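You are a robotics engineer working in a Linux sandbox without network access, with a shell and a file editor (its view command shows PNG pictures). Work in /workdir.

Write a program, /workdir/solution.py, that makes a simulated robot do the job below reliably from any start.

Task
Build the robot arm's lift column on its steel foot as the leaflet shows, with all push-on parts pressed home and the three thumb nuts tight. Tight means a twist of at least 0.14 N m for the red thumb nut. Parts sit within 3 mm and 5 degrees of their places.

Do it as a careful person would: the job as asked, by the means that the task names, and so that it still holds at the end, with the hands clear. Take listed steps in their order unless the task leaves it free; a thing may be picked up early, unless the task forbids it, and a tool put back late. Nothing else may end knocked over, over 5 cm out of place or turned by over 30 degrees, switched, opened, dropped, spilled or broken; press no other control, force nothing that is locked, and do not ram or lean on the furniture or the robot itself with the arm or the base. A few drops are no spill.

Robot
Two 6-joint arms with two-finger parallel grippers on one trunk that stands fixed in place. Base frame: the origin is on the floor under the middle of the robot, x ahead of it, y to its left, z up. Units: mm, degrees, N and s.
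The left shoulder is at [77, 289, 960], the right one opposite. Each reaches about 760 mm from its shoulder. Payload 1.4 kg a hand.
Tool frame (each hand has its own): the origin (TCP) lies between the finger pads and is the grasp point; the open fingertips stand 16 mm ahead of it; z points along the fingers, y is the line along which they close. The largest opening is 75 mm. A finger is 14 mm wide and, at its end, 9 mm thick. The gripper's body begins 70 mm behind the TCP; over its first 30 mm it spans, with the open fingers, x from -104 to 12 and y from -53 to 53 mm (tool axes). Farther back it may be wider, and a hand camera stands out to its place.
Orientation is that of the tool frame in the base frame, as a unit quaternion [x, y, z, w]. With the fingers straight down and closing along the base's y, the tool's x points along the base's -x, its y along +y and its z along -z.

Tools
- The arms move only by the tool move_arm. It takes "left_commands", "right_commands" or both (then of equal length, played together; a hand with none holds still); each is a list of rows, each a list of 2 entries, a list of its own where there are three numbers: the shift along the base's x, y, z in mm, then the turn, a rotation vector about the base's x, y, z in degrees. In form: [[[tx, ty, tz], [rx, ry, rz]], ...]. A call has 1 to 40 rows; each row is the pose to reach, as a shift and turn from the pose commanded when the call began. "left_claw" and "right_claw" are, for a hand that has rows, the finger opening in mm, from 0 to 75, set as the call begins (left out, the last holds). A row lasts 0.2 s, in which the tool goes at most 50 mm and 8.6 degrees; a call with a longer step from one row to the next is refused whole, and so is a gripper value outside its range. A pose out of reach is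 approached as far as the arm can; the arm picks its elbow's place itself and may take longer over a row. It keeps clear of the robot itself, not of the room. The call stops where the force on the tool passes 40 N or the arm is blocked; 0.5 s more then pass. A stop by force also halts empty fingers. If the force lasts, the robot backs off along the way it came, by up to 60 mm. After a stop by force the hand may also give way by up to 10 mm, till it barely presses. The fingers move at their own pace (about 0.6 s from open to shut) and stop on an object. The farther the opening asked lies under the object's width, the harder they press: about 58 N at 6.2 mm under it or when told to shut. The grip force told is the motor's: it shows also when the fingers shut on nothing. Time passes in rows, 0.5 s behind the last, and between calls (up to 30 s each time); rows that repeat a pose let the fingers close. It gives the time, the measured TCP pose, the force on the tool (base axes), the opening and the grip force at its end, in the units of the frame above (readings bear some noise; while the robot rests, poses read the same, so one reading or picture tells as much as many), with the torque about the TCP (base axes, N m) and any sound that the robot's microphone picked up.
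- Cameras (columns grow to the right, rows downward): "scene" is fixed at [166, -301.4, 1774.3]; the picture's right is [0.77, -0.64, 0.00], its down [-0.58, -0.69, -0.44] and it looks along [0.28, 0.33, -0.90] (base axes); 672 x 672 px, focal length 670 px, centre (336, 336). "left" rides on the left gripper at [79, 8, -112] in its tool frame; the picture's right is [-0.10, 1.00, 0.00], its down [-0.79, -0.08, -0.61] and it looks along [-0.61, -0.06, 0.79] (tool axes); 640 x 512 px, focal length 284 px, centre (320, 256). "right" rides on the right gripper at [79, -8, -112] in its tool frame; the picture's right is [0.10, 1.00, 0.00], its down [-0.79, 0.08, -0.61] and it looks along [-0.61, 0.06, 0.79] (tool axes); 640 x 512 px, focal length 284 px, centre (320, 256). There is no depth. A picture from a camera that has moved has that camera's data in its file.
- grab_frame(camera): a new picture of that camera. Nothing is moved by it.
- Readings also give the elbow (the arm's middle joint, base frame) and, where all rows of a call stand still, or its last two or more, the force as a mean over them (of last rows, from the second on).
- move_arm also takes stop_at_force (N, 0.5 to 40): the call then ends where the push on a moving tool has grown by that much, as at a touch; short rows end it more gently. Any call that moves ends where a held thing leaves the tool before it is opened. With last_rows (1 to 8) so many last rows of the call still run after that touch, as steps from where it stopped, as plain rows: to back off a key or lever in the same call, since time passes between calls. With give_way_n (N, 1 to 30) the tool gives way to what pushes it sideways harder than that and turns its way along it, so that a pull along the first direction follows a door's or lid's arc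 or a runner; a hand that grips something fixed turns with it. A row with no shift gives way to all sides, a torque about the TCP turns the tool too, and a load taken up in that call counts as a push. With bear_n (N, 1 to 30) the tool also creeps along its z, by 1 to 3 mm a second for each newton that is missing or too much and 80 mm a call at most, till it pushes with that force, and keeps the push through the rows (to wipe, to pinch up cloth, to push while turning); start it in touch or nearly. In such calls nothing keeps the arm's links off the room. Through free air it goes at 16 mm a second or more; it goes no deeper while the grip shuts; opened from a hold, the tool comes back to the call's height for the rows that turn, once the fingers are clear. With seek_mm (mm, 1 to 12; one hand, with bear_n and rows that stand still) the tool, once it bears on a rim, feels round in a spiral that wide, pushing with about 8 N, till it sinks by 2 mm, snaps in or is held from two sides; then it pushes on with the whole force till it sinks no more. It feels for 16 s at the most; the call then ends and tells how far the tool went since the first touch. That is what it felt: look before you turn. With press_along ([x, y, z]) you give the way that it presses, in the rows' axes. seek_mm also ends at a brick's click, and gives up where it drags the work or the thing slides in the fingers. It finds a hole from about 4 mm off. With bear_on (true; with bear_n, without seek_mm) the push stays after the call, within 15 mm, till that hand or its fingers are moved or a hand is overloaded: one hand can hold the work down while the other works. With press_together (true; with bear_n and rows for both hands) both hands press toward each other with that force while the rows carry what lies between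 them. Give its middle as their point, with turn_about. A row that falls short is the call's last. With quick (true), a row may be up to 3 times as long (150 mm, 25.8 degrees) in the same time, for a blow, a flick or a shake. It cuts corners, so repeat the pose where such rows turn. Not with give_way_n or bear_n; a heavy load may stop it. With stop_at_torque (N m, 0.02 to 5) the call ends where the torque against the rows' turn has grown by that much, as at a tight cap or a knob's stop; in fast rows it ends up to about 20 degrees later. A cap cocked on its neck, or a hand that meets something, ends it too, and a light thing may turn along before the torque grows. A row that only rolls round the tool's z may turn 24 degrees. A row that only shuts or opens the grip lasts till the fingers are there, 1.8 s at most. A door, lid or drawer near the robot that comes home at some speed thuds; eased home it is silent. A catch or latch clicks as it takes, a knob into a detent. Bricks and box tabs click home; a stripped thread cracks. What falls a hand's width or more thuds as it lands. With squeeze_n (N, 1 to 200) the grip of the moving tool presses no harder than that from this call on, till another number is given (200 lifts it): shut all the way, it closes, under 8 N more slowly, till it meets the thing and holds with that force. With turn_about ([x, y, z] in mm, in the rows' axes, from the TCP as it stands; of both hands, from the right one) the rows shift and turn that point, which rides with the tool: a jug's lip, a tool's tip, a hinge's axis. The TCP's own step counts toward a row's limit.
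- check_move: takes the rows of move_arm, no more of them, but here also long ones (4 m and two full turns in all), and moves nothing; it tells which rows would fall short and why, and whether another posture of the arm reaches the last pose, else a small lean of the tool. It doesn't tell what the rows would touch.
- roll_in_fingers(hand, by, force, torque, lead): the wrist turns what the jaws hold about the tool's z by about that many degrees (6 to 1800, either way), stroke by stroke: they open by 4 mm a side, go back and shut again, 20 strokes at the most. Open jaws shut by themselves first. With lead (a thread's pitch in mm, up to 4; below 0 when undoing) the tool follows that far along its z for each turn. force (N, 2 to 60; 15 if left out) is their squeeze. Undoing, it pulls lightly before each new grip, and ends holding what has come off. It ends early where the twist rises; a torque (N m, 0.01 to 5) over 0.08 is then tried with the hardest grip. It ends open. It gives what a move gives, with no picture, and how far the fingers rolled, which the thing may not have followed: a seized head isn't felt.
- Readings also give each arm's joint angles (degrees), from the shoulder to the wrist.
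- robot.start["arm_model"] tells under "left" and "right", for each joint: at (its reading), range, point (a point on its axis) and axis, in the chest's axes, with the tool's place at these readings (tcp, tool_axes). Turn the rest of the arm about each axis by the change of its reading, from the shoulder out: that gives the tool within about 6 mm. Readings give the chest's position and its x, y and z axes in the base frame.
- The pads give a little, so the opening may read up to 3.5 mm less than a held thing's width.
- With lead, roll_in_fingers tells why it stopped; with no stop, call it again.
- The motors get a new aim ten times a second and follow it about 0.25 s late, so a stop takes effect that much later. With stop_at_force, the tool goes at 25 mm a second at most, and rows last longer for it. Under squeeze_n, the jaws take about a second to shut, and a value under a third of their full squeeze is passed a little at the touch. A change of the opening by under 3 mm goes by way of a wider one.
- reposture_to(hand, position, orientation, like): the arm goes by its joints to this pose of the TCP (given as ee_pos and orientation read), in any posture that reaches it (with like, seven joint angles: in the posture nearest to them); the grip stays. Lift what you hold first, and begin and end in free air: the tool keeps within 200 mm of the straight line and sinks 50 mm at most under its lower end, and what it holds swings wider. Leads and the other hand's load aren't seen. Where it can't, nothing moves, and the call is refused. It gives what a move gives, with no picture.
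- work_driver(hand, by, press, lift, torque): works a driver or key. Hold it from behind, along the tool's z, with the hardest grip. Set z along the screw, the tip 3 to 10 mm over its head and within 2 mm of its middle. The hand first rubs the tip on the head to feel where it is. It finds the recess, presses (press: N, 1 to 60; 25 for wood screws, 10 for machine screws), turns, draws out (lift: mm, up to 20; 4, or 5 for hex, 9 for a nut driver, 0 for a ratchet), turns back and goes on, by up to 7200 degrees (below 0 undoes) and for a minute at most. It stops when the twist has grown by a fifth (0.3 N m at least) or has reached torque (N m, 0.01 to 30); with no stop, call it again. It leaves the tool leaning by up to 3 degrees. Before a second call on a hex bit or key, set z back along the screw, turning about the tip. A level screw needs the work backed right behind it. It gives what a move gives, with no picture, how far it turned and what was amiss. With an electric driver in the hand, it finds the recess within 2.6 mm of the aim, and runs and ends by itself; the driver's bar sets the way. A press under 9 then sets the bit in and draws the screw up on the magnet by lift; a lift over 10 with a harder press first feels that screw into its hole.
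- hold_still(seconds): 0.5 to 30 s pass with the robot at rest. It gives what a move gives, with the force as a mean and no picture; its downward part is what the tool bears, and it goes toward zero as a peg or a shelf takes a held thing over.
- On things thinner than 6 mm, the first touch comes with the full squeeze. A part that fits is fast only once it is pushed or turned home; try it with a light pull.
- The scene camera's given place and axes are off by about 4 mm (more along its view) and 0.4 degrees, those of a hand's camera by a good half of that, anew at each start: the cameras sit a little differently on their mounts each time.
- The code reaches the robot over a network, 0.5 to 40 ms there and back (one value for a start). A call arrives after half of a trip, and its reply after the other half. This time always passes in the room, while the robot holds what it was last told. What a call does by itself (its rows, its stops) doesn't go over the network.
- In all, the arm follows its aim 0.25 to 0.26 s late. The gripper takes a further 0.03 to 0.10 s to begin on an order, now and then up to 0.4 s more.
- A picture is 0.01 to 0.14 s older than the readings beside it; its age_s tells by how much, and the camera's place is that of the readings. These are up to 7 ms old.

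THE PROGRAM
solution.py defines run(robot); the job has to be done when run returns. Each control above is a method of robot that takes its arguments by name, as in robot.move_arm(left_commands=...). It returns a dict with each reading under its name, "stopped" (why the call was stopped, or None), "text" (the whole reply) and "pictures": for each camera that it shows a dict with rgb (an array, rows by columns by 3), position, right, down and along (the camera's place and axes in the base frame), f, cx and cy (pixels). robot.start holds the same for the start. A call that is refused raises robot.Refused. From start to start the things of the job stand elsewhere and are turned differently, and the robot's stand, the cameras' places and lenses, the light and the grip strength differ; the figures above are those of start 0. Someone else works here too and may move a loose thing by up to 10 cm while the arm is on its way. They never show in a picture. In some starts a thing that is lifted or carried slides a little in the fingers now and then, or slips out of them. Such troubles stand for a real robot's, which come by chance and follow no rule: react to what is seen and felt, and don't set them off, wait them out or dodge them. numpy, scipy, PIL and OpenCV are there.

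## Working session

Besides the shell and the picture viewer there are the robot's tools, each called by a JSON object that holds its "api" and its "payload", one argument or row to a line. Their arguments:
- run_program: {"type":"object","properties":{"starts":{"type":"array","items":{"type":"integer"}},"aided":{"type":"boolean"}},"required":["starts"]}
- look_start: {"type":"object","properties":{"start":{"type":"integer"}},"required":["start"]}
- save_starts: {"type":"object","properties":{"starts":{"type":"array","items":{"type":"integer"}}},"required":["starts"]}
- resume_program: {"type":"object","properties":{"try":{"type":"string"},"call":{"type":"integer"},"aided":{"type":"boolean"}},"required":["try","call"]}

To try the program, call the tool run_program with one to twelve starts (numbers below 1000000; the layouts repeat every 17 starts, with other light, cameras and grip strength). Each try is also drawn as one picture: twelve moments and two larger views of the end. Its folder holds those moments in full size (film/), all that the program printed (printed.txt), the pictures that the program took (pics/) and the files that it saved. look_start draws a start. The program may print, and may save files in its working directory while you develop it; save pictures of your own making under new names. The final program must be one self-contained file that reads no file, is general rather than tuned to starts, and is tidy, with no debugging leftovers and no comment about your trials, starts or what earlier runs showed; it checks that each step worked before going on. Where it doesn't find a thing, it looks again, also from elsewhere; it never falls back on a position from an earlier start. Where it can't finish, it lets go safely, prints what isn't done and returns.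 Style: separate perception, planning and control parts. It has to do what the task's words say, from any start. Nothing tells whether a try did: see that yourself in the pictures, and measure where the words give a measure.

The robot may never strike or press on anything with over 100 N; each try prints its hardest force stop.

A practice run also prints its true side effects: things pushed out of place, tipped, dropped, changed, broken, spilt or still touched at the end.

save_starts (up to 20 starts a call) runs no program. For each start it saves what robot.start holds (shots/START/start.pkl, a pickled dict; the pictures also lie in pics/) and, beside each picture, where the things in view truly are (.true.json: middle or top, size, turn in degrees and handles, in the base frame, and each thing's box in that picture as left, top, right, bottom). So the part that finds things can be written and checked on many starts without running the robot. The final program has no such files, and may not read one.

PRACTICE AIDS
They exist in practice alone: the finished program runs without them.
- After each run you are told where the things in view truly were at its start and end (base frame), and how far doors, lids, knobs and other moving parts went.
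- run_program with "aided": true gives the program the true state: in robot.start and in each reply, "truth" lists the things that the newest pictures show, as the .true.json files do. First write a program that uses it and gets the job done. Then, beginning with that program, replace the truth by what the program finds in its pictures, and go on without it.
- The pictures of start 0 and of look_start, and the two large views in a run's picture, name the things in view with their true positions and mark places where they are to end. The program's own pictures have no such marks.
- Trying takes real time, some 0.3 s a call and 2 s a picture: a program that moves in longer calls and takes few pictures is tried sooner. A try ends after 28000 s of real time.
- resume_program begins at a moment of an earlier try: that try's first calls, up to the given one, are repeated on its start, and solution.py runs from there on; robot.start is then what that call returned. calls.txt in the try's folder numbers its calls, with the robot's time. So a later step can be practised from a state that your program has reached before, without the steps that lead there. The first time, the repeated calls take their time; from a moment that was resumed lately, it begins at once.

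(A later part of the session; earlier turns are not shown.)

```bash
cd /workdir; cat src/50_terrain.py src/55_grasps.py src/58_vantage.py
```

```text
# ======================================================================================
# Planning: free space and paths
# ======================================================================================

CELL = 2.0
MAP_CORNER, MAP_SIZE = np.array([-100, -800]), (520, 800)
MARGINS = np.array([0, 2, 4, 6, 9, 13, 18, 24])
ROOMY = 18


def cell_of(points):
    x, y = (((points[..., k] - MAP_CORNER[k]) / CELL + 0.5).astype(np.int32).clip(0, MAP_SIZE[k] - 1) for k in (0, 1))
    return x * MAP_SIZE[1] + y


class Terrain:
    """Height maps of bodies, given as (shape, pose), and of further points, grown by each of the margins."""

    def __init__(self, bodies, points=np.zeros((0, 3)), platform=PLATFORM_ZONE):
        height = np.full(MAP_SIZE, TABLE, np.float32)
        solids = [apply(T, solid) for shape, T in [(platform, np.eye(4)), *bodies] for solid in shape.pieces]
        for corners in sorted(solids, key=lambda corners: corners[:, 2].max()):
            outline = np.round((corners[:, :2] - MAP_CORNER) / CELL * 8).astype(np.int32)[:, ::-1].copy()
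            cv2.fillConvexPoly(height, cv2.convexHull(outline), max(corners[:, 2].max(), TABLE), shift=3)
        if len(points):
            tops = np.zeros(MAP_SIZE, np.float32)
            np.maximum.at(tops.ravel(), cell_of(points), points[:, 2].astype(np.float32))
            height = np.maximum(height, cv2.dilate(tops, np.ones((15, 15), np.uint8)))
        self.levels = []
        for margin in MARGINS:
            r = int(np.ceil(margin / CELL))
            near = np.hypot(*np.mgrid[-r:r + 1, -r:r + 1]) <= margin / CELL + 0.3
            self.levels.append(cv2.dilate(height, near.astype(np.uint8)).ravel())

    def room(self, points, overhead):
        """For each set of points (n, p, 3), the greatest margin that they keep (-1: they collide).
        overhead is the share of the margin that each point must also keep upward."""
        cells, z = cell_of(points), points[..., 2]
        overhead = np.broadcast_to(overhead, z.shape)
        room = np.full(len(points), MARGINS[-1])
        owner = np.broadcast_to(np.arange(len(points))[:, None], z.shape)
        for level, margin, less in zip(self.levels[::-1], MARGINS[::-1], [*MARGINS[-2::-1], -1]):
            hit = z - overhead * margin < level[cells]
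            cells, z, overhead, owner = cells[hit], z[hit], overhead[hit], owner[hit]
            room[owner] = less
        return room


def arm_room(terrain, side, q, opening, load=None, at_work=False):
    """The margin that an arm keeps at each of the postures q, with load (points, tool frame) in
    its hand. At work, the finger tips may come right down to what lies under them."""
    q = np.reshape(q, (-1, 6))
    hand = hand_points(side, round(opening))[::1 if at_work else 3]
    load = np.zeros((0, 3)) if load is None else load
    overhead = np.ones(len(hand) + len(load) + len(WRIST_POINTS) + len(FOREARM_POINTS))
    if at_work:
        overhead[:len(hand) + len(load)] = np.r_[np.clip(-hand[:, 2] / 60, 0, 0.7), np.zeros(len(load))]
    return np.concatenate([terrain.room(arm_points(side, batch, np.vstack([hand, load])), overhead)
                           for batch in np.array_split(q, len(q) // 40 + 1)])


JOINT_TRAVEL = np.array([9.0, 9, 7, 4.5, 3.5, 2.5])


def joint_line(a, b, step=14.0):
    n = int(np.linalg.norm((b - a) * JOINT_TRAVEL) / step) + 1
    return a + np.arange(1, n + 1)[:, None] / n * (b - a)


def find_path(terrain, arm, start, goal, opening, load=None):
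    """Postures that lead from start to goal through free air, or None."""
    side, ends = arm.side, np.array([start, goal])
    end_room = arm_room(terrain, side, ends, opening, load)

    def free(q):
        away = np.linalg.norm((q[:, None] - ends) * JOINT_TRAVEL, axis=2)
        needed = np.minimum((end_room * 0.6 + 0.12 * (away - 30).clip(0)).min(1), ROOMY)
        return arm_room(terrain, side, q, opening, load) >= needed

    def joined(a, b):
        way = joint_line(a, b)
        return free(way[len(way) // 2::6]).all() and free(way).all()

    if joined(start, goal):
        return joint_line(start, goal)
    chance = np.random.default_rng(0)
    trees = [[[start]], [[goal]]]
    for attempt in range(60):
        around = ends[0] + chance.uniform(0, 1, (12, 1)) ** 2 * (ends[1] - ends[0]) if attempt % 2 else \
            ends[1] + chance.uniform(0, 1, (12, 1)) ** 2 * (ends[0] - ends[1])
        places = forward(side, around + chance.normal(0, 4 + attempt / 2, (12, 6)))
        vias, slack = arm.solve(raised(places, chance.uniform(0, 200, 12)))
        vias = vias[slack > 0]
        for via in vias[free(vias)] if len(vias) else ():
            routes = []
            for tree in trees:
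                nearest = sorted(tree, key=lambda route: np.linalg.norm((route[-1] - via) * JOINT_TRAVEL))[:2]
                route = next((route + [via] for route in [tree[0], *nearest][:len(tree)] if joined(route[-1], via)), None)
                if route:
                    tree.append(route)
                    routes.append(route)
            if len(routes) == 2:
                route = routes[0] + routes[1][-2::-1]
                return np.vstack([joint_line(a, b) for a, b in zip(route, route[1:])])
    return None


# Directions (back, across, up), and the degrees by which the tool tilts for each mm.
WAYS_OUT = [(0, 0, 1, 0), (0, 0, 1, 0.12), (0, 0, 1, 0.25), (0.2, 0, 1, 0.18), (0.4, 0, 1, 0), (1, 0, 1, 0), (1, 0, 0.3, 0),
            (-0.5, 0, 1, 0), (-1, 0, 0.4, 0), (0.4, 0.5, 1, 0), (0.4, -0.5, 1, 0), (1, 0.5, 0.5, 0), (1, -0.5, 0.5, 0)]


def way_out(terrain, arm, T, opening, widest, load=None):
    """Postures on a straight line from the tool pose T out to where there is room to travel
    with the widest opening. Where the wrist needs it, the tool tilts on the way."""
    start = arm.solve(T[None])[0]
    if arm_room(terrain, arm.side, start, widest, load)[0] >= ROOMY:
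        return start
    side = np.cross([0, 0, 1], T[:3, 1])
    best = (-np.inf, start)
    for back, across, up, tilting in WAYS_OUT:
        direction = back * side + across * T[:3, 1] + [0, 0, up]
        lengths = np.arange(0, 200, 7.0)
        q, slack = arm.solve(pose(lengths[:, None] * direction / np.linalg.norm(direction)) @ T @ hinge(1, -tilting * lengths))
        q = q[:max(1, np.argmax(np.r_[slack, -1] < 0.5))]
        open_air = arm_room(terrain, arm.side, q, widest, load)
        q = q[:np.argmax(open_air.clip(None, ROOMY)) + 1]
        room = arm_room(terrain, arm.side, q, opening, load, at_work=True)
        squeezed = (np.maximum.accumulate(room) - room)[room < 9].sum() + 6 * (room[1:] < 0).sum()
        merit = min(open_air.max(), ROOMY) - 1.5 * squeezed - 0.15 * len(q) - 0.5 * (room < 6).sum()
        merit -= 500 * (open_air.max() < 0) + 4 * tilting
        if merit > best[0]:
            best = (merit, q)
        if up == 1 and merit > ROOMY - 2.5:
            break
    return best[1]
# ======================================================================================
# Planning: grasps
# ======================================================================================

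TILTS = (-30, -26, -21, -18, -15, -10, -5, 0, 8, 16, 24, 32, 39, 45, 51, 56, 60)
LIFT = 32.0
HOVER = 12.0
PICK_SPARE, RELEASE_SPARE = 18.0, 9.0
BEST_MERIT, RELAY_COST = 17.0, 5.0
SLANTS = (0, 10, -10, 16, -16)
LOW_TILTS = (-28, 50)


# hold: the tool's pose in the part's frame; pick_turn: the turn of that frame that makes it so on
# the table; goal: the part's pose at its seat; drop: how far above that it is let go; stroke: how
# far the hand can turn it there; slant: how far the hand leans sideways as it takes the part.
Plan = namedtuple("Plan", "merit arm grip tilt hold pick_turn goal drop stroke slant", defaults=[None] * 6 + [0] * 3)


def hold_pose(grip, heading, tilt):
    """The tool's pose in a part's frame, for a grip."""
    T = tool_at((0, 0, 0), heading, tilt)
    pad, *tips = apply(T, [(0, 0, 10), (-6.4, 0, 16), (5.6, 0, 16)])
    return pose(np.subtract(grip.point, [*pad[:2], min(tip[2] for tip in tips)])) @ T


def slanted(hold, slant):
    """A hold that leans sideways about the middle of the pads. The jaws set the part square to it as they shut."""
    pads = hinge(2, yaw_of(hold), apply(hold, [(0, 0, 10)])[0])
    return raised(pads @ hinge(0, slant) @ inv(pads) @ hold, abs(slant) / 8)


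def tilt_of(hold):
    """The tilt that a hold has, in the frame of its part."""
    return np.degrees(np.arctan2(-hold[2, 0], -hold[2, 2]))


def leaning(kind, hold, tilt):
    """The pose in which a part touches the ground under its frame when the hand that holds it has this tilt."""
    jaws = hold[:3, 1] * [1, 1, 0]
    T = pose(R=turn(jaws / np.linalg.norm(jaws) * wrap(tilt_of(hold) - tilt)))
    tips = apply(T @ hold, [(-6.4, 0, 16), (5.6, 0, 16)])
    return raised(T, max(-apply(T, np.vstack(kind.shape.pieces))[:, 2].min(), 1 - tips[:, 2].min()))


def reach_for(part, hold):
    """The tool's pose for a hold on a part. Where that leans, it tilts with it but keeps its jaws level."""
    if lean_of(part) < LEANING:
        return upright(part) @ hold
    jaws = (part @ hold)[:3, 1]
    return pose(part[:3, 3], turn(np.degrees(np.cross(jaws, jaws * [1, 1, 0]))) @ part[:3, :3]) @ hold


def pick_opening(grip):
    return min(grip.width + PICK_SPARE, OPEN)


def awkwardness(arm, grip, tilt, failed):
    """What speaks against a hold, given the plans that have failed."""
    alike = sum(plan.arm is arm and plan.grip is grip and abs(plan.tilt - tilt) < 12 for plan in failed)
    return grip.drawback + 0.06 * abs(tilt) + 3 * alike


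def turns_of(kind):
    """The turns about its axis that leave a part looking the same."""
    return np.arange(0, 360, 360 / (kind.symmetry or 30))


def rate(terrain, arm, tools, rises, opening):
    """How good each tool pose is for working there and at these heights above it (below 0: not at all)."""
    q, slack = arm.solve(raised(tools[:, None], np.asarray(rises, float)))
    slack, merit = slack.min(1), np.full(len(tools), -99.0)
    for k in np.flatnonzero(slack > 2):
        room = arm_room(terrain, arm.side, q[k, 0], opening, at_work=True)[0]
        if room >= 2:
            room = min(room, arm_room(terrain, arm.side, q[k, 1:], opening, at_work=True).min())
        if room >= 2:
            merit[k] = 20 - 30 / min(room, 13) - 16 / min(slack[k], 16) - 0.012 * np.abs(q[k, 0, 4:]).sum()
    return merit


def holds_of(kind):
    for grip in kind.grips:
        for heading, tilt in product(grip.headings or (0,), TILTS):
            yield grip, tilt, hold_pose(grip, heading, tilt)


def best_pick(terrain, arm, thing, grip, hold):
    """The best way to take a thing with a given hold: its merit and the turn of the thing's frame."""
    turns = turns_of(thing.kind)
    tools = thing.pose @ hinge(2, turns) @ hold
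    hidden = shadow_edge((raised(tools, LIFT) @ arm.mount())[:, :3, 3]) > thing.pose[0, 3]
    merit = rate(terrain, arm, tools, (0, 15, LIFT + 8), pick_opening(grip)) * (1 - 0.3 * hidden)
    return merit.max(), turns[merit.argmax()]


def best_place(terrain, arm, kind, seat, grip, hold):
    """The best way to bring a part to its seat with a given hold: its merit, the part's pose
    there, how far above that it has to be let go, and how far it can be turned. A fallen part
    that can stand is to be stood on the table first; its merit tells how nearly the hold allows that."""
    fallen, kind, hold = kind is not kind.part, kind.part, inv(kind.attitude) @ hold
    if fallen and not kind.rest:
        return 90 - 0.6 * max(abs(wrap(tilt_of(hold) - np.mean(LOW_TILTS))) - np.ptp(LOW_TILTS) / 2 - 6, 0), None, 0, 0
    seats = seat @ hinge(2, turns_of(kind))
    top = kind.entry + HOVER + 3
    if kind.joint == "screws":
        merit = rate(terrain, arm, seats @ hold, (0, top), grip.width + RELEASE_SPARE)
        strokes = turns_of(kind)[3:14]
        merit = np.minimum.accumulate([np.roll(merit, k) for k in range(14)])[3:] - 500 / strokes[:, None]
        length, first = np.unravel_index(merit.argmax(), merit.shape)
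        return merit.max(), seats[first], 0, strokes[length]
    best = (-99, seat, 0, 0)
    for drop in kind.drops:
        rises = np.linspace(drop, top, int((top - drop) / 25) + 2)
        merit = rate(terrain, arm, seats @ hold, rises, grip.width + RELEASE_SPARE) - 0.06 * drop
        if merit.max() > best[0]:
            best = (merit.max(), seats[merit.argmax()], drop, 0)
        if merit.max() > 12:
            break
    return best


def plan_transfer(bench, arms, things, seat, failed):
    """The best plan that brings one of these like things to the seat, or to a place on the table
    from where a second plan can. Returns the plan, the thing and whether it leads to the seat.
    The hand takes a thing aslant only where there is no other way."""
    kind, terrain = things[0].kind, bench.terrain()
    places = []
    for arm, (grip, tilt, hold) in product(arms, holds_of(kind)):
        merit, *place = best_place(terrain, arm, kind, seat, grip, hold)
        if merit > 0:
            places.append(Plan(merit - awkwardness(arm, grip, tilt, failed), arm, grip, tilt, hold, 0, *place))
    places.sort(key=lambda plan: -plan.merit)
    best = (Plan(-50), None, True)
    for slant in SLANTS:
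        for thing in things:
            terrain = bench.terrain(without=thing)
            for plan in places:
                if plan.merit + BEST_MERIT <= best[0].merit:
                    break
                merit, pick_turn = best_pick(terrain, plan.arm, thing, plan.grip, slanted(plan.hold, slant))
                if merit > 0 and plan.merit + merit > best[0].merit:
                    best = (plan._replace(merit=plan.merit + merit, pick_turn=pick_turn, slant=slant), thing, True)
        for thing in things:
            if places and not kind.rest and best[0].merit < places[0].merit + BEST_MERIT - RELAY_COST * (1 + 3 * thing.relays):
                relay = plan_relay(bench, arms, thing, places, failed, slant)
                if relay and relay.merit > best[0].merit:
                    best = (relay, thing, False)
        if best[1] and not slant:
            break
    return best


def plan_touch(bench, arms, kind, goal):
    """The best plan for shutting the jaws on a part that lies at its goal, or None."""
    terrain, plans = bench.terrain(), []
    for arm, (grip, tilt, hold) in product(arms, holds_of(kind)):
        merit = rate(terrain, arm, (goal @ raised(hold, 6))[None], (0, 15, LIFT), pick_opening(grip))[0]
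        if merit > 0:
            plans.append(Plan(merit - awkwardness(arm, grip, tilt, ()), arm, grip, tilt, raised(hold, 6), 0, goal))
    return max(plans, key=lambda plan: plan.merit, default=None)


def landings(terrain, arm, spots, thing, grip, hold):
    """The best poses at these spots for a thing to be set down or taken with a hold, each with its merit."""
    lying = (pose(spots)[:, None] @ hinge(2, np.arange(0, 360, 20))).reshape(-1, 4, 4)
    way = np.linalg.norm(lying[:, :2, 3] - thing.pose[:2, 3], axis=1)
    slack = arm.solve(raised((lying @ hold)[:, None], np.array([0, LIFT + 8])))[1].min(1)
    near = [k for k in np.argsort(way - 25 * slack.clip(None, 14))[:150] if slack[k] > 6]
    merits = rate(terrain, arm, lying[near] @ hold, (0, 15, LIFT + 8), pick_opening(grip))
    return [(lying[near[k]], merits[k]) for k in np.argsort(-merits.round(), kind="stable")[:10] if merits[k] > 8]


def plan_return(bench, arm):
    """Where an arm is to put down what it holds: where that came from, or else at a free place
    near by, as nearly upright as the hand can."""
    thing, grip, terrain = arm.load.thing, arm.load.grip, bench.terrain()
    kind, hold, home = thing.kind, inv(arm.load.place @ thing.kind.attitude), upright(thing.pose, TABLE + thing.kind.rest)
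    if kind.rest or (kind is kind.part and lean_of(thing.pose) < LEANING
                     and rate(terrain, arm, home[None] @ hold, (0, 15, LIFT), pick_opening(grip))[0] > 0):
        return home
    spots = bench.free_spots(thing)
    for tilt in sorted([np.clip(tilt_of(hold), -32, 60), *range(-32, 60, 3)], key=lambda tilt: abs(wrap(tilt - tilt_of(hold)))):
        T = leaning(kind.part, hold, tilt)
        for spot, _ in landings(terrain, arm, spots, thing, grip, T @ hold):
            return spot @ T @ inv(kind.attitude)
    return None


def plan_relay(bench, arms, thing, places, failed, slant):
    """A plan that sets a thing down where one of the plans in places can take it, or None."""
    kind, terrain, spots = thing.kind, bench.terrain(without=thing), bench.free_spots(thing)
    picks = []
    for arm, (grip, tilt, hold) in product(arms, holds_of(kind)):
        merit, pick_turn = best_pick(terrain, arm, thing, grip, slanted(hold, slant))
        if merit > 0:
            picks.append(Plan(merit - awkwardness(arm, grip, tilt, failed), arm, grip, tilt, hold, pick_turn, slant=slant))
    picks.sort(key=lambda plan: -plan.merit)
    turns, best = hinge(2, turns_of(kind)), None
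    for second in places[:8 * bool(picks)]:
        for spot, rating in landings(terrain, second.arm, spots, thing, second.grip, second.hold):
            for first in picks[:25]:
                bound = second.merit + min(rating, first.merit) - RELAY_COST
                if best and bound <= best.merit + 0.5:
                    break
                goals = spot @ turns
                merit = rate(terrain, first.arm, goals @ first.hold, (0, 15, LIFT + 8), pick_opening(first.grip))
                total = min(bound, second.merit + merit.max() - RELAY_COST)
                if merit.max() > 0 and (not best or total > best.merit):
                    best = first._replace(merit=total, goal=goals[merit.argmax()])
    return best
# ======================================================================================
# Planning: where to look from
# ======================================================================================

def viewpoint(arm, target, azimuth, elevation, distance, above=12, aside=0):
    """Tool poses whose camera looks at target along azimuth and elevation (downward), and has it
    about so many degrees above and aside of the picture's middle."""
    T = tool_at((0, 0, 0), azimuth + aside, 52 - elevation + above)
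    sight = (hinge(2, azimuth) @ hinge(1, elevation))[..., :3, 0]
    return pose(target - np.asarray(distance)[..., None] * sight - T[..., :3, :3] @ arm.mount()[:3, 3], T[..., :3, :3])


def bearing_from(arm, place):
    way = np.subtract(place[:2], shoulder(arm.side)[:2])
    return np.degrees(np.arctan2(way[1], way[0]))


def overlook(terrain, arm, target, nearest=170, swing=0):
    """The tool pose that gives a near and steep view of target, looking about so many degrees
    aside of the way from the shoulder; or None."""
    options = grid(np.arange(-60, 61, 20), (85, 75, 63, 52, 42, 32), nearest * 1.13 ** np.arange(9), (5, 15, 25))
    turned, elevation, distance, above = options.T
    tools = viewpoint(arm, target, bearing_from(arm, target) + swing + turned, elevation, distance, above)
    cost = distance / np.sin(np.radians(elevation)) * (1 + abs(turned) / 400 + abs(above - 25) / 100)
    q, slack = arm.solve(tools)
    in_sight = shadow_edge((tools @ arm.mount())[:, :3, 3]) < max(target[0] - 35, PLATFORM_EDGE + 3)
    order = [k for k in np.argsort(cost) if slack[k] > 5 and in_sight[k]]
    for batch in np.array_split(order, len(order) // 20 + 1) if order else ():
        roomy = arm_room(terrain, arm.side, q[batch], OPEN) > ROOMY
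        if roomy.any():
            return tools[batch[roomy.argmax()]]
    return None


def vantage(terrain, arm, kind, part, blockers, eye):
    """The tool pose from which an arm's camera best tells how far from eye a part is, or None."""
    target = apply(part, [(0, 0, min(kind.height / 2, 12))])[0]
    depth = (target - eye) / np.linalg.norm(target - eye)
    options = grid(np.arange(-160, 161, 20), (14, 28, 44, 60), (170, 210, 260, 330), (0, 20), (-24, 0, 24))
    tools = viewpoint(arm, target, *options.T)
    q, slack = arm.solve(tools)
    options, tools, q = options[slack > 5], tools[slack > 5], q[slack > 5]
    roomy = arm_room(terrain, arm.side, q, OPEN) >= ROOMY if len(q) else []
    best, tried = (0, None), set()
    for option, T in sorted(zip(options[roomy].tolist(), tools[roomy]), key=lambda pair: (pair[0][2], abs(pair[0][4]))):
        if tuple(option[:2]) not in tried:
            tried.add(tuple(option[:2]))
            view = View(arm.robot.start["pictures"][arm.name], T @ arm.mount(), [(hand_shape(OPEN), T, 3)])
            points, _, normals = view.outline(alone(kind.shape), part, blockers)
            pull = view.leverage(part, points, normals)[:, :3] @ part[:3, :3].T @ depth
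            merit = pull @ pull / (len(pull) + 60)
            if merit > best[0] and len(pull) > 12:
                best = (merit, T)
    log("vantage", best[0], len(tried))  #dev
    return best[1]
```

```bash
cd /workdir; cat src/70_arm.py src/75_hands.py src/80_survey.py
```

```text
# ======================================================================================
# Control: the arms
# ======================================================================================

class Trouble(Exception):
    """A step didn't go as planned; it may be tried again."""


class Slipped(Trouble):
    """The held part has left the hand, above this place."""

    def __init__(self, place):
        super().__init__("it slipped out of the fingers")
        self.place = place


class Failure(Exception):
    """A step can't be done."""


@dataclass
class Load:
    """What a hand holds: the thing as it lay, the grip, and the thing's pose in the tool frame,
    as it was gripped and as it was last seen."""
    thing: Thing
    grip: Grip
    gripped: np.ndarray
    place: np.ndarray


class Arm:
    """One arm. The robot reads and takes poses as its motors have them; this class converts
    between those and true poses by the calibrated errors."""

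    def __init__(self, robot, name):
        self.robot, self.name, self.side = robot, name, SIDES[name]
        self.errors = np.zeros(len(ARM_ERROR_SPREAD))
        self.reply = robot.start
        self.aim = self.read_pose
        self.play = 0
        self.load = None
        self.sounds = ""
        picture = robot.start["pictures"][name]
        self.read_mounts = [inv(self.read_pose) @ camera_pose(picture)]
        self.seen_mount = fit_mount(picture, self.read_mounts[0], round(self.opening))[0]

    def reading(self, what):
        return np.array(self.reply[f"{self.name}_{what}"])

    @property
    def read_pose(self):
        return pose(self.reading("ee_pos"), Rotation.from_quat(self.reading("orientation")).as_matrix())

    @property
    def opening(self):
        return float(self.reading("grip_width"))

    @property
    def pose(self):
        return self.true_pose(inverse(self.side, self.read_pose)[0], self.play, self.errors)

    @property
    def posture(self):
        return inverse(self.side, self.pose)[0]

    @property
    def cargo(self):
        """Points all over what the hand holds, tool frame."""
        return None if self.load is None else apply(self.load.place, self.load.thing.kind.shape.surface)

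    def mount(self, errors=None):
        return nudge(self.seen_mount, (self.errors if errors is None else errors)[..., 12:])

    def base_error(self, errors):
        base = pose(shoulder(self.side))
        return nudge(base, errors[..., 6:12]) @ inv(base)

    def true_pose(self, motors, play, errors):
        links = motors + errors[..., :6] + sag(self.side, motors) - [BASE_PLAY * play, 0, 0, 0, 0, 0]
        return self.base_error(errors) @ forward(self.side, links)

    def motors_for(self, T):
        links, slack = inverse(self.side, inv(self.base_error(self.errors)) @ T)
        motors = links - self.errors[:6] - sag(self.side, links)
        return motors, np.minimum(slack + 5, inverse(self.side, forward(self.side, motors))[1])

    def solve(self, T):
        """The postures for true poses, as the planner sees them, and the slack left at each."""
        q, slack = inverse(self.side, T)
        return q, np.minimum(slack + 1.5, self.motors_for(T)[1])

    def take(self, reply):
        """Notes the reply to a call. Tells why the call was cut short, if it was."""
        self.reply = reply
        self.listen(reply)
        cut = reply["stopped"] or next((str(value) for key, value in reply.items() if "out of reach" in key), None)
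        if cut:
            self.aim = self.read_pose
        if self.load and ("left the tool" in str(cut) or not self.grips(self.load.grip.width, 6)):
            place, self.load = (self.pose @ self.load.place)[:3, 3], None
            tell(self, f"SLIP at {place.round()} {cut}")  #dev
            raise Slipped(place)
        return cut

    def listen(self, reply):
        self.sounds += str(reply.get("heard") or "")

    @property
    def clicked(self):
        return "snap" in self.sounds or "click" in self.sounds

    def grips(self, width, within=3.5):
        """Whether the shut jaws have something of about this width between them."""
        return abs(self.opening + 1 - width) < within and self.opening > 1.5

    def send(self, aims, claw=None, **options):
        """Runs through poses as the motors have them."""
        if claw is not None:
            options[f"{self.name}_claw"] = float(np.clip(claw, 0, OPEN))
        while len(aims):
            turns = turn_vector(aims[:40, :3, :3] @ self.aim[:3, :3].T)
            n = max(1, np.argmax(np.r_[np.linalg.norm(turns, axis=1), 180] > 165))
            rows = np.stack([aims[:n, :3, 3] - self.aim[:3, 3], turns[:n]], 1)
            try:
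                reply = self.robot.move_arm(**{f"{self.name}_commands": rows.round(3).tolist()}, **options)
            except self.robot.Refused as refusal:
                raise Trouble(f"a move was refused: {refusal}") from refusal
            self.aim, aims = aims[n - 1], aims[n:]
            cut = self.take(reply)
            if cut:
                return cut
        return None

    def run(self, poses, pace=35.0, **options):
        """Follows true poses at up to pace mm a row, easing in and out."""
        motors = self.motors_for(poses)[0]
        held = inverse(self.side, self.read_pose)[0][0] - BASE_PLAY * self.play
        for row in motors:
            if abs(row[0] - held) > 0.1:
                self.play, held = np.sign(row[0] - held), row[0]
            row[0] += BASE_PLAY * self.play
        return self.drive(motors, pace, **options)

    def drive(self, motors, pace, **options):
        """Follows angles of the motors."""
        motors = np.vstack([inverse(self.side, self.aim)[0], motors.clip(*JOINT_RANGE.T)])
        poses = forward(self.side, motors)
        shifts = np.linalg.norm(np.diff(poses[:, :3, 3], axis=0), axis=1)
        turns = np.linalg.norm(turn_vector(poses[1:, :3, :3] @ np.swapaxes(poses[:-1, :3, :3], 1, 2)), axis=1)
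        rows = np.r_[0, np.cumsum(np.maximum(shifts, 5 * turns) / pace + 1e-6)]
        n = int(rows[-1]) + 1
        marks = (np.arange(1, n + 1) if n < 3 else np.r_[np.arange(0.5, n), n]) / n * rows[-1]
        return self.send(forward(self.side, np.stack([np.interp(marks, rows, q) for q in motors.T], 1)), **options)

    def trim(self):
        """In free air, moves the noted aim toward the reading, so that the next move makes up for the sag."""
        lag = gap(self.aim, self.read_pose)
        self.aim = nudge(self.aim, lag * np.interp(np.linalg.norm(lag[:3]), (1, 4), (0.5, 1)))

    def slide(self, T, pace=12.0, **options):
        """Goes straight through free air to the true pose T."""
        cut = self.run(line(self.pose, T), pace, **options)
        self.trim()
        return cut

    def settle(self, T, within=1.0):
        """Goes to T, and makes up for what the soft joints fell short of it."""
        for _ in range(3):
            self.slide(T, 6)
            error = gap(self.pose, T)
            if np.linalg.norm(error[:3]) < within and np.linalg.norm(error[3:]) < 0.7:
                break

    def bear(self, T, force, **options):
        """From a touch at T, pushes straight down with so many newtons."""
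        motors = self.motors_for(T)[0] + [BASE_PLAY * self.play, 0, 0, 0, 0, 0]
        return self.drive(motors + overdrive(self.side, motors, (0, 0, -force)), 8, **options)

    def take_hold(self, load):
        """Shuts the jaws; tells whether the load is between them."""
        self.send(self.aim[None], 0, squeeze_n=200)
        tell(self, "shut")  #dev
        self.load = load if self.grips(load.grip.width) else None
        return self.load is not None

    def let_go(self, opening):
        self.load = None
        self.send(self.aim[None], opening)
        self.trim()

    def look(self):
        reply = self.robot.grab_frame(camera=self.name)
        self.listen(reply)
        picture = reply["pictures"][self.name]
        view = View(picture, camera_pose(picture))
        view.arm, view.opening, view.play, view.read_camera = self, round(self.opening), self.play, view.camera
        if len(self.read_mounts) < 8:
            self.read_mounts.append(inv(self.read_pose) @ view.camera)
        return self.place_view(view)

    def place_view(self, view):
        """Sets a view's pose by the present calibration."""
        first = self.read_mounts[0]
        read_mount = nudge(first, np.mean([gap(first, other) for other in self.read_mounts], 0))
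        view.joints = inverse(self.side, view.read_camera @ inv(read_mount))[0]
        view.set_tool(self.true_pose(view.joints, view.play, self.errors))
        return view
class Hands:
    """Both arms at the bench: moves that keep clear of what is on it, and of each other."""

    def __init__(self, arms, bench):
        self.arms, self.bench, self.ways_in = arms, bench, {}

    def partner(self, arm):
        return self.arms[arm is self.arms[0]]

    def terrain(self, arm, sweep=()):
        """What an arm has to keep clear of, with its partner as it stands and at the tool poses of sweep."""
        other = self.partner(arm)
        hand = hand_points(other.side, round(other.opening))[::3]
        hand = hand if other.load is None else np.vstack([hand, other.cargo])
        postures = inverse(other.side, np.array([other.pose, *sweep]))[0]
        return self.bench.terrain(points=arm_points(other.side, postures, hand).reshape(-1, 3))

    def route(self, arm, T, opening):
        """The postures out of where the hand is, through free air, and in to T, each with a pace; or None."""
        terrain, widest = self.terrain(arm), max(arm.opening, opening)
        if arm_room(terrain, arm.side, arm.solve(T)[0], opening, at_work=True)[0] < 0:
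            return None
        out = way_out(terrain, arm, arm.pose, arm.opening, widest, arm.cargo)
        if arm in self.ways_in and arm_room(terrain, arm.side, out[-1], widest, arm.cargo)[0] < 0:
            out = np.vstack([joint_line(arm.posture, self.ways_in[arm][-1]), self.ways_in[arm][::-1]])
        back = way_out(terrain, arm, T, opening, widest, arm.cargo)[::-1]
        between = find_path(terrain, arm, out[-1], back[0], widest, arm.cargo)
        return None if between is None else [(out, 18), (between, 30 if arm.load else 38), (back, 16)]

    def travel(self, arm, T, opening=None, first=True):
        """Takes the tool to T, and sets the opening on the way. If need be, the partner makes way."""
        opening = None if opening is None or abs(opening - arm.opening) < 1 else opening
        legs = self.route(arm, T, opening or arm.opening)
        if legs is None and first:
            self.park(self.partner(arm), first=False)
            legs = self.route(arm, T, opening or arm.opening)
        if legs is None:
            raise Trouble("there is no free way")
        self.ways_in[arm] = legs[2][0]
        for part, claw in [(legs, None)] if opening is None else [(legs[:1], None), (legs[1:2], opening), (legs[2:], None)]:
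            postures = np.vstack([leg for leg, _ in part])
            if len(postures) > 1 or claw is not None:
                pace = np.concatenate([np.full(len(leg), pace) for leg, pace in part])
                cut = arm.run(forward(arm.side, postures), pace, claw=claw)
                arm.trim()
                if cut: tell(arm, "CUT")  #dev
                if cut and np.linalg.norm(gap(arm.pose, forward(arm.side, postures[-1]))[:3]) > 15:
                    raise Trouble(f"the {arm.name} arm was stopped: {cut}")

    def park(self, arm, first=True):
        T = tool_at((270, 470 * arm.side, 1020), 39 * arm.side, 10)
        if np.linalg.norm(arm.pose[:3, 3] - T[:3, 3]) > 30:
            self.travel(arm, T, None if arm.load else OPEN, first)

    def observe(self, arm, kind, part, sweep=()):
        """Brings the other arm to where it best sees a part, clear of the sweep; returns that arm, or None."""
        other = self.partner(arm)
        blockers = self.bench.blockers() + [(hand_shape(round(arm.opening), arm.side), arm.pose, 1.0)]
        T = vantage(self.terrain(other, sweep), other, kind, part, blockers, (arm.pose @ arm.mount())[:3, 3])
        with suppress(Trouble):
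            if T is not None:
                self.travel(other, T, OPEN, first=False)
                return other
        self.park(other, first=False)
        return None
# ======================================================================================
# Control: looking round
# ======================================================================================

OVERVIEW = [(400, 60), (330, 290), (600, 260), (600, 40), (330, -70)]
FOOT_VIEWS = [(45, 45, 280, 12, -15), (20, 25, 260, 12, 10), (-20, 25, 260, 5, -10), (-45, 45, 280, 12, 15), (80, 55, 290, 0, 0)]


class Scout:
    """Finds out where things are, and keeps the arms calibrated by them."""

    def __init__(self, hands):
        self.hands, self.bench, self.views = hands, hands.bench, []

    def look_from(self, arm, T):
        self.hands.park(self.hands.partner(arm))
        self.hands.travel(arm, T, OPEN)
        return arm.look()

    def look_at(self, target, swing=0, nearest=190, arms=None):
        """A view of target by the nearer arm that can give one, or None."""
        for arm in arms or sorted(self.hands.arms, key=lambda arm: -arm.side * target[1]):
            T = overlook(self.bench.terrain(), arm, np.array(target), nearest, swing)
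            if T is not None:
                with suppress(Trouble):
                    return self.look_from(arm, T)
        return None

    def note(self, view, angle=3, reach=9, without=None):
        """Takes the sightings of the foot and of the known things from a view, and calibrates anew."""
        bench = self.bench
        result = match_foot(view, bench.foot, angle, bench.built)
        if result.quality > 0.5 and result.edges > 250:
            sight(view, bench.stand, result.pose)
        for thing in bench.loose:
            others = bench.blockers(thing)
            if thing is not without and view.coarseness(thing.pose) < 1.6 and showing([view], thing.kind, thing.pose, others):
                result = locate(view, thing.kind, thing.pose, reach, 4, others)
                if result.quality > 0.62:
                    sight(view, thing, result.pose)
        self.views.append(view)

    def calibrate(self):
        calibrate(self.hands.arms, self.views)

    def find_foot(self):
        """Takes an overview from high up, and looks on till two views agree on where the foot stands."""
        views, spotted = [], []
        for swing in (0, 35, -35):
            fresh = [self.look_at((x, y * arm.side, TABLE), swing, arms=[arm]) for arm in self.hands.arms for x, y in OVERVIEW]
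            views += filter(None, fresh)
            mat = find_mat(views)
            for T in (T for T in (spot_foot(view, mat) for view in filter(None, fresh)) if T is not None):
                log("spotted", T[:2, 3], yaw_of(T))  #dev
                if any(np.linalg.norm(gap(T, other) * [1, 1, 0, 0, 0, 3]) < 70 for other in spotted):
                    self.bench.stand, self.bench.built = Thing(STAND, T), alone(FOOT)
                    return views
                spotted.append(T)
        raise Trouble("the foot can't be found")

    def survey(self):
        bench = self.bench
        overview = self.find_foot()
        for view in overview:
            self.note(view, 8)
        self.calibrate()
        self.map_surroundings(overview)
        wanted = {kind: len(kind.seats) for kind in ORDER}
        doubtful = self.adopt(detect(overview, wanted, bench.bodies(), bench.mat), SURE)
        self.keep_clear(doubtful, wanted)
        views = list(overview)
        for arm in self.hands.arms[::-1]:
            terrain, bearing = bench.terrain(), bearing_from(arm, bench.foot[:3, 3])
            for swing, *more in FOOT_VIEWS:
                T = viewpoint(arm, bench.foot[:3, 3] + [0, 0, 90], bearing + swing, *more)
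                q, slack = arm.solve(T)
                if slack > 4 and arm_room(terrain, arm.side, q, OPEN)[0] > ROOMY:
                    with suppress(Trouble):
                        views.append(self.look_from(arm, T))
                        self.note(views[-1], 4, 14)
            self.calibrate()
        self.map_surroundings(overview)
        self.gather(wanted, views, doubtful)
        bench.fixtures += [(CUP, raised(thing.pose, -SPINDLE.rest)) for thing in bench.loose if thing.kind is SPINDLE]

    def follow_foot(self):
        """Makes sure where the foot stands, for work on the column may shift it."""
        bench, steps = self.bench, []
        for look in [arm.look for arm in self.hands.arms] + [lambda: self.look_at(bench.foot[:3, 3])]:
            view = look()
            result = view and refit_foot(view, bench)
            if result: log("foot", result.quality, result.edges, gap(bench.foot, result.pose), truth_foot(view.arm.robot))  #dev
            if result and result.quality > 0.45 and result.edges > 250:
                steps.append(gap(bench.foot, result.pose) * [1, 1, 0, 0, 0, 1])
                if np.linalg.norm(steps[-1] * [1, 1, 0, 0, 0, 2]) < 3.5:
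                    return
            if len(steps) == 2:
                break
        if steps:
            bench.stand = Thing(STAND, nudge(bench.foot, np.mean(steps, 0)))
            log("FOOT MOVED", np.mean(steps, 0))  #dev

    def map_surroundings(self, views):
        self.bench.mat = find_mat(views)
        leaflet, self.beyond = find_surroundings(views, self.bench.mat)
        self.bench.fixtures, self.bench.unseen = [leaflet], [self.beyond]

    def missing(self, wanted):
        counts = {kind: count - sum(thing.kind.part is kind for thing in self.bench.loose) for kind, count in wanted.items()}
        return {kind: count for kind, count in counts.items() if count > 0}

    def adopt(self, things, least):
        """Takes the things of at least this quality as known, and returns the others."""
        for thing in (thing for thing in things if thing.quality >= least):
            self.bench.loose.append(thing)
            for view, T in thing.seen:
                sight(view, thing, T)
        self.calibrate()
        return [thing for thing in things if thing.quality < least]

    def keep_clear(self, doubtful, wanted):
        """Makes the arms keep clear of whatever may be one of the things that aren't known yet."""
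        missing, table = self.missing(wanted), pose((0, 0, TABLE))
        self.bench.unseen = [self.beyond] + [(thing.kind.shape, thing.pose) for thing in doubtful]
        self.bench.unseen += [(LOW_THINGS, table)] * bool(missing)
        if SPINDLE in missing and not any(thing.kind is SPINDLE for thing in doubtful):
            self.bench.unseen.append((LOW_THINGS, raised(table, 90)))

    def gather(self, wanted, views, doubtful=(), hints=(), dropped=False):
        """Looks on, from near and from several sides, till so many loose things of each kind are known.
        hints are the places where things were lost; what has dropped may lie in any way."""
        bench = self.bench
        for attempt, (swing, least) in enumerate(((0, 0.72), (45, 0.62), (-45, 0.55), (0, 0.5))):
            missing = self.missing(wanted)
            if not missing:
                break
            self.keep_clear(doubtful, wanted)
            targets = [*hints, *(thing.pose for thing in doubtful)]
            allowed = open_ground(bench.bodies() + [(thing.kind.shape, thing.pose) for thing in doubtful], bench.mat)
            for kind, count in missing.items():
                if views and sum(thing.kind.part is kind and thing.quality > 0.58 for thing in doubtful) < count:
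                    targets += colour_peaks(views, kind, count + 1, allowed)
            if attempt > bool(hints):
                targets += bench.blind_spots(views, 1.5 if attempt == 1 + bool(hints) else 1.0)
            fresh = []
            for T in sorted(targets, key=lambda T: T[1, 3]):
                if not any(view.coarseness(T) < 0.95 for view in showing(fresh, BUSH, T, bench.blockers())):
                    fresh += filter(None, [self.look_at(T[:3, 3], swing)])
            for view in fresh:
                self.note(view, 3, 12)
            self.calibrate()
            views += fresh
            if dropped or (hints and attempt > 1):
                finds = detect_fallen(views, *missing, hints, bench.bodies(), bench.mat)
                doubtful = self.adopt(finds, least if attempt else 1)
            else:
                doubtful = self.adopt(detect(views, missing, bench.bodies(), bench.mat), min(least, 0.58) if hints else least)
        self.bench.unseen = [self.beyond]
        for view in views:
            view.fade()
```

```bash
cd /workdir; cat src/85_insertion.py
```

```text
# ======================================================================================
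# Control: putting a held part on
# ======================================================================================

# Where a part that has met a rim is tried next, in mm from where the pictures put it. It is looked
# at anew before each round.
DITHER = [[(0, 0), (0, 0.9), (0.8, -0.5), (-0.8, -0.5)], [(0, 0), (0, -1.3), (1.1, 0.7), (-1.1, 0.7)],
          [(1.9, 0), (0, 1.9), (-1.9, 0), (0, -1.9), (1.4, 1.4), (-1.4, -1.4), (1.4, -1.4), (-1.4, 1.4)]]
SEATED = 2.2


class Insertion:
    """Slides the part that a hand holds on to its seat, while the other hand's camera watches.
    Heights are those of the part above its seat; tool is the tool's pose for the seat itself."""

    # Forces, each with the heights between which it is used.
    PRESSES = ((10, 0, 6), (18, 0, 3.2))

    def __init__(self, hands, plan):
        self.hands, self.bench, self.plan = hands, hands.bench, plan
        self.arm, self.load, self.goal = plan.arm, plan.arm.load, plan.goal
        self.kind, self.watcher = self.load.thing.kind, None
        self.tool = self.goal @ inv(self.load.place)

    @property
    def height(self):
        return self.arm.pose[2, 3] - self.tool[2, 3]

    def sweep(self):
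        """The further poses that the tool will take."""
        return ()

    def run(self):
        arm, kind, level = self.arm, self.kind, self.kind.entry
        self.hands.travel(arm, raised(self.tool, level + HOVER))
        self.watcher = self.hands.observe(arm, kind, raised(self.goal, level + 4), self.sweep())
        for _ in range(3):
            arm.sounds, slip = "", None
            try:
                self.work_on([gate for gate in kind.gates if self.plan.drop + 4 < gate <= level])
            except Slipped as slipped:
                slip = slipped
            except Trouble:
                if self.withdraw():
                    raise
            felt_home = not slip and self.is_home(self.height)
            self.release()
            height, sureness = self.inspect()
            if sureness < LIKELY and not felt_home:
                self.hands.observe(self.hands.partner(arm), kind, self.goal)
                height, sureness = self.inspect()
                if sureness < LIKELY:
                    raise slip or Slipped(self.goal[:3, 3])
            log("seen at", height, sureness, arm.sounds, "truth", truth_of(self.bench, arm.robot, kind, self.goal))  #dev
            if sureness < LIKELY or self.is_home(height, sureness):
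                return
            if not self.regrip(height):
                if felt_home:
                    return
                raise Failure("it has stuck where the hand can't take it")
            level = height + 3
        raise Failure("it won't go home")

    def views(self, height, hands=None):
        """A view from each hand, placed by the column's own edges."""
        views, part = [hand.look() for hand in hands or (self.arm, self.watcher) if hand], raised(self.goal, height)
        before, quality = [view.tool for view in views], []  #dev
        for view in views:
            view.blockers += [(hand_shape(views[0].opening, self.arm.side), views[0].tool, 0.6)] * (view.arm is self.watcher)
            held = part if self.arm.load is None else views[0].tool @ self.load.place
            anchor(view, self.bench, part[:3, 3], [(self.kind.shape, held, 1.5)])
            quality.append(anchor.quality)  #dev
        log("anchor", quality, *[(view.tool - T)[:3, 3] for view, T in zip(views, before)], end="")  #dev
        return views

    def sense(self, height):
        """Where the held part is seen, which is about so high."""
        views, load = self.views(height), self.load
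        held, slid = fit_held(views, self.bench, self.kind, load.gripped, load.grip.swivel)
        keep("sense", views, [(self.kind.name, held.pose)])  #dev
        if held.quality > 0.25:
            load.place = inv(views[0].tool) @ held.pose
            load.gripped = load.place if slid else load.gripped
        return views[0].tool @ load.place

    def align(self, height):
        """Brings the part right over its seat, at this height."""
        arm, terrain = self.arm, self.bench.terrain()
        for attempt in range(4):
            seen = self.sense(height)
            goal = self.goal if self.kind.symmetry else self.goal @ hinge(2, yaw_of(inv(self.goal) @ seen))
            off, self.tool = gap(raised(goal, height), seen), goal @ inv(seen) @ arm.pose
            log("off", off, "truth", truth_of(self.bench, arm.robot, self.kind, self.goal))  #dev
            q, slack = arm.solve(raised(goal @ inv(self.load.place), np.linspace(self.plan.drop + 2, height, 4)))
            if slack.min() < -1 or arm_room(terrain, arm.side, q, arm.opening, at_work=True).min() < 0:
                raise Trouble("it lies badly in the hand")
            if np.linalg.norm(off[:2]) < 1.5 and abs(off[2]) < 3 and np.linalg.norm(off[3:]) < 1.2:
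                break
            arm.settle(raised(self.tool, height))

    def shift(self, *heights, limit=14):
        """Goes straight up or down through these heights, till it meets something."""
        heights = [self.height, *heights]
        way = np.concatenate([np.linspace(a, b, int(abs(a - b) / 8) + 2)[1:] for a, b in zip(heights, heights[1:])])
        self.arm.run(raised(self.tool, way), 4.5, stop_at_force=limit)
        log(f"{heights[-1]:.0f}:{self.height:.1f}", (self.arm.pose - self.tool)[:2, 3], self.arm.reading("contact_force")[2], self.arm.sounds, end=";")  #dev

    def work_on(self, gates):
        for gate in gates:
            if gate != gates[0]:
                self.shift(gate + 5)
                if self.height > gate + 10:
                    return
            self.pass_gate(gate, look=gate == gates[0] or bool(self.kind.symmetry))
        self.finish()

    def pass_gate(self, gate, look):
        """Works the part past a rim: where it meets that, it is lifted and tried beside."""
        for offsets in DITHER:
            if look:
                self.align(gate + 4)
            centre, look = self.tool, True
            for offset in offsets:
                self.tool = pose((*offset, 0)) @ centre
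                if self.passes(gate):
                    return
                self.arm.run(raised(self.tool, np.array([self.height + 4, gate + 8])), 6, stop_at_force=14)
        raise Trouble("it doesn't find its way in")

    def passes(self, gate):
        self.shift(gate + 3, max(gate - 6, self.plan.drop))
        return self.height < gate - 3

    def finish(self):
        self.shift(self.plan.drop or -1.5)
        if not self.plan.drop and self.height < 6:
            self.press()

    def press(self):
        """Presses harder and harder, till the part is home or is found to rest on a rim."""
        for force, lowest, highest in self.PRESSES:
            if self.arm.clicked or not lowest < self.height < highest:
                break
            self.arm.bear(self.tool, force)
            tell(self.arm, f"bear {force} at {self.height:.1f}", self.tool)  #dev
        self.arm.bear(raised(self.tool, max(self.height, 0)), 0)

    def is_home(self, height, sureness=LIKELY):
        return height < SEATED

    def withdraw(self):
        """Lifts the part clear of the column; tells whether it came."""
        self.shift(self.kind.entry + HOVER)
        self.arm.trim()
        return self.height > self.kind.entry + 3

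    def release(self):
        above = min(self.height + 25, self.kind.entry + HOVER)
        self.arm.let_go(self.load.grip.width + RELEASE_SPARE)
        self.arm.slide(raised(self.tool, above))

    def inspect(self):
        views = self.views(0)
        keep("done", views, [(self.kind.name, self.goal)])  #dev
        self.off, sureness = find_on_column(views, self.bench, self.kind, self.goal)
        return self.off[2], sureness

    def regrip(self, height):
        """Takes hold again of a part that is seen to have stuck on its way down; tells whether it has it."""
        if np.linalg.norm(gap(self.arm.pose, raised(self.tool, self.height))) > 10:
            self.hands.travel(self.arm, raised(self.tool, self.kind.entry + HOVER), self.load.grip.width + RELEASE_SPARE)
        self.shift(max(height, self.plan.drop), limit=10)
        if abs(self.height - height) < 6 and self.arm.take_hold(self.load):
            return True
        Insertion.release(self)
        return False


class HangOn(Insertion):
    """The carriage, which has play on its rods. It has to lie straight for the rod bearings to go in."""

    ASKEW = 1.3

    def run(self):
        super().run()
        plan = abs(self.off[5]) > self.ASKEW and plan_touch(self.bench, self.hands.arms, self.kind, self.goal)
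        for attempt in range(3):
            if plan and abs(self.off[5]) > self.ASKEW:
                with suppress(Trouble):
                    self.straighten(plan, -0.7 * self.off[5] * bool(attempt))

    def straighten(self, plan, beyond):
        """Shuts the jaws lightly on the carriage where it ought to lie, or so many degrees beyond."""
        arm, opening = plan.arm, pick_opening(plan.grip)
        self.arm, self.watcher, self.tool = arm, None, self.goal @ hinge(2, beyond) @ plan.hold
        self.bench.unseen.append((self.kind.shape, self.goal))
        try:
            self.hands.park(self.hands.partner(arm))
            self.hands.travel(arm, raised(self.tool, 20), opening)
        finally:
            self.bench.unseen.pop()
        self.tool = arm.pose @ inv(self.views(0)[0].tool) @ self.tool
        arm.settle(raised(self.tool, 20))
        self.shift(0, limit=10)
        arm.send(arm.aim[None], 0, squeeze_n=12)
        tell(arm, "straighten", self.tool)  #dev
        arm.let_go(opening)
        arm.slide(raised(self.tool, 20))
        self.inspect()
        log("askew", self.off, "truth", truth_of(self.bench, arm.robot, self.kind, self.goal))  #dev


class PushOn(Insertion):
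    """A part that has to be pressed till it clicks."""

    PRESSES = ((6, -20, 20), (11, -20, 2.6), (17, -20, -0.5))

    def passes(self, gate):
        if super().passes(gate) or gate < 8:
            self.press()
        return self.arm.clicked

    def finish(self):
        if not self.arm.clicked:
            self.press()

    def is_home(self, height, sureness=LIKELY):
        return height < SEATED + 2 if self.arm.clicked else height < 1 and sureness > 0.68


class LayIn(Insertion):
    """A ring on the spindle, which the fingers can't follow into its pocket. It is let go just above
    that, and pressed flat with their tips."""

    def release(self):
        arm, top = self.arm, self.kind.height - self.load.grip.point[2]
        arm.let_go(self.load.grip.width + RELEASE_SPARE)
        if self.height < top + 4:
            arm.slide(raised(self.tool, top + 7))
            arm.let_go(13)
            arm.slide(raised(self.tool, top + 2), 4)
            arm.bear(raised(self.tool, top), 10)
            tell(arm, f"tap at {self.height - top:.1f}", self.tool)  #dev
            arm.bear(raised(self.tool, top + 3), 0)
        super().release()


class ScrewOn(Insertion):
    """A nut, which the hand turns down stroke by stroke."""

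    TWIST, SPARE = 0.17, 15
    angle = strokes = misses = 0

    def turned(self, angles):
        """The tool's poses once it has gone round the nut by these angles."""
        axis = pose((self.tool @ self.load.place)[:3, 3])
        return axis @ hinge(2, angles) @ inv(axis) @ self.tool

    def sweep(self):
        return self.turned(-np.arange(0, self.plan.stroke + 1, 12))

    def swing(self, angle, height, wait=0, step=14, **options):
        """Takes the hand round the nut to an angle, after waiting for so many rows. Tells why it stopped short."""
        n = int(abs(angle - self.angle) / step) + 1
        poses = raised(self.turned(np.r_[np.full(wait + 1, self.angle), np.linspace(self.angle, angle, n + 1)[1:]]), height)
        cut = self.arm.send(forward(self.arm.side, self.arm.motors_for(poses)[0]), quick=step > 8, **options)
        self.angle = angle + wrap(yaw_of(self.arm.pose @ inv(poses[-1]))) * bool(cut)
        log(f"swing {self.angle:.0f} z {height:.1f}", (self.arm.pose - raised(self.turned(self.angle), height))[:3, 3], self.arm.reading("contact_force"), str(self.arm.reading("wrist_torque")[2]), self.arm.opening, str(cut or "")[30:50], self.arm.sounds)  #dev
        return cut

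    def passes(self, gate):
        """Turns the nut on the stud's end, and tries by a light pull whether the thread has taken."""
        self.shift(gate + 3, THREAD_LENGTH - 2.5)
        self.swing(-self.plan.stroke, THREAD_LENGTH - 2.5, step=8)
        self.swing(self.angle, THREAD_LENGTH + 4.5, 1, 8)
        seen, sureness = self.inspect()
        log("pull", self.height, seen, sureness, truth_foot(self.arm.robot))  #dev
        if (seen if sureness > LIKELY else self.height - 0.8) < THREAD_LENGTH + 2.3:
            return True
        self.swing(0, THREAD_LENGTH + 6)
        return False

    def centre(self, height):
        """With the jaws open round the nut, sees how far the hand is off and makes up for that."""
        should = raised(self.goal @ self.plan.hold, height)
        off = (self.views(height - 2, [self.arm])[0].tool - should)[:3, 3]
        log("centre", off, truth_foot(self.arm.robot))  #dev
        self.tool = pose(-off.clip(-6, 6)) @ self.tool

    def stroke(self, height, **options):
        """Goes back with open jaws and turns the nut on. Tells whether its twist has stopped the hand."""
        self.swing(0, height + 2, 1, claw=self.load.grip.width + self.SPARE)
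        if self.strokes % 9 == 0 or self.misses:
            self.centre(height + 2)
        cut = self.swing(-self.plan.stroke, height, claw=0, **options)
        self.strokes += 1
        self.misses = 0 if self.arm.grips(self.load.grip.width) else self.misses + 1
        if self.misses > 2:
            raise Slipped(self.goal[:3, 3])
        return "torque" in str(cut) and not self.misses

    def finish(self):
        """Runs the nut down with a light grip, then turns it till the twist stops the hand at once."""
        lead, stops = self.plan.stroke / 360 * THREAD_PITCH, 0
        self.swing(self.angle, THREAD_LENGTH - 1, step=8)
        self.tool = pose((self.tool @ self.load.place - self.goal)[:3, 3]) @ self.goal @ self.plan.hold
        self.arm.load, self.load.place = None, inv(self.plan.hold)
        try:
            for height in np.arange(THREAD_LENGTH - 2 * lead, 0, -lead):
                self.stroke(height, wait=3, squeeze_n=18)
            for _ in range(int(4 / lead)):
                stopped = self.stroke(0, wait=5, step=6, squeeze_n=34, stop_at_torque=self.TWIST)
                if stopped and stops and self.angle > -45:
                    return
                stops += stopped
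        finally:
            self.tool, self.angle = self.turned(self.angle), 0
        if not stops:
            self.release()
            raise Failure("it doesn't get tight")


JOINTS = {"slides": Insertion, "hangs": HangOn, "clicks": PushOn, "lies": LayIn, "screws": ScrewOn}
```

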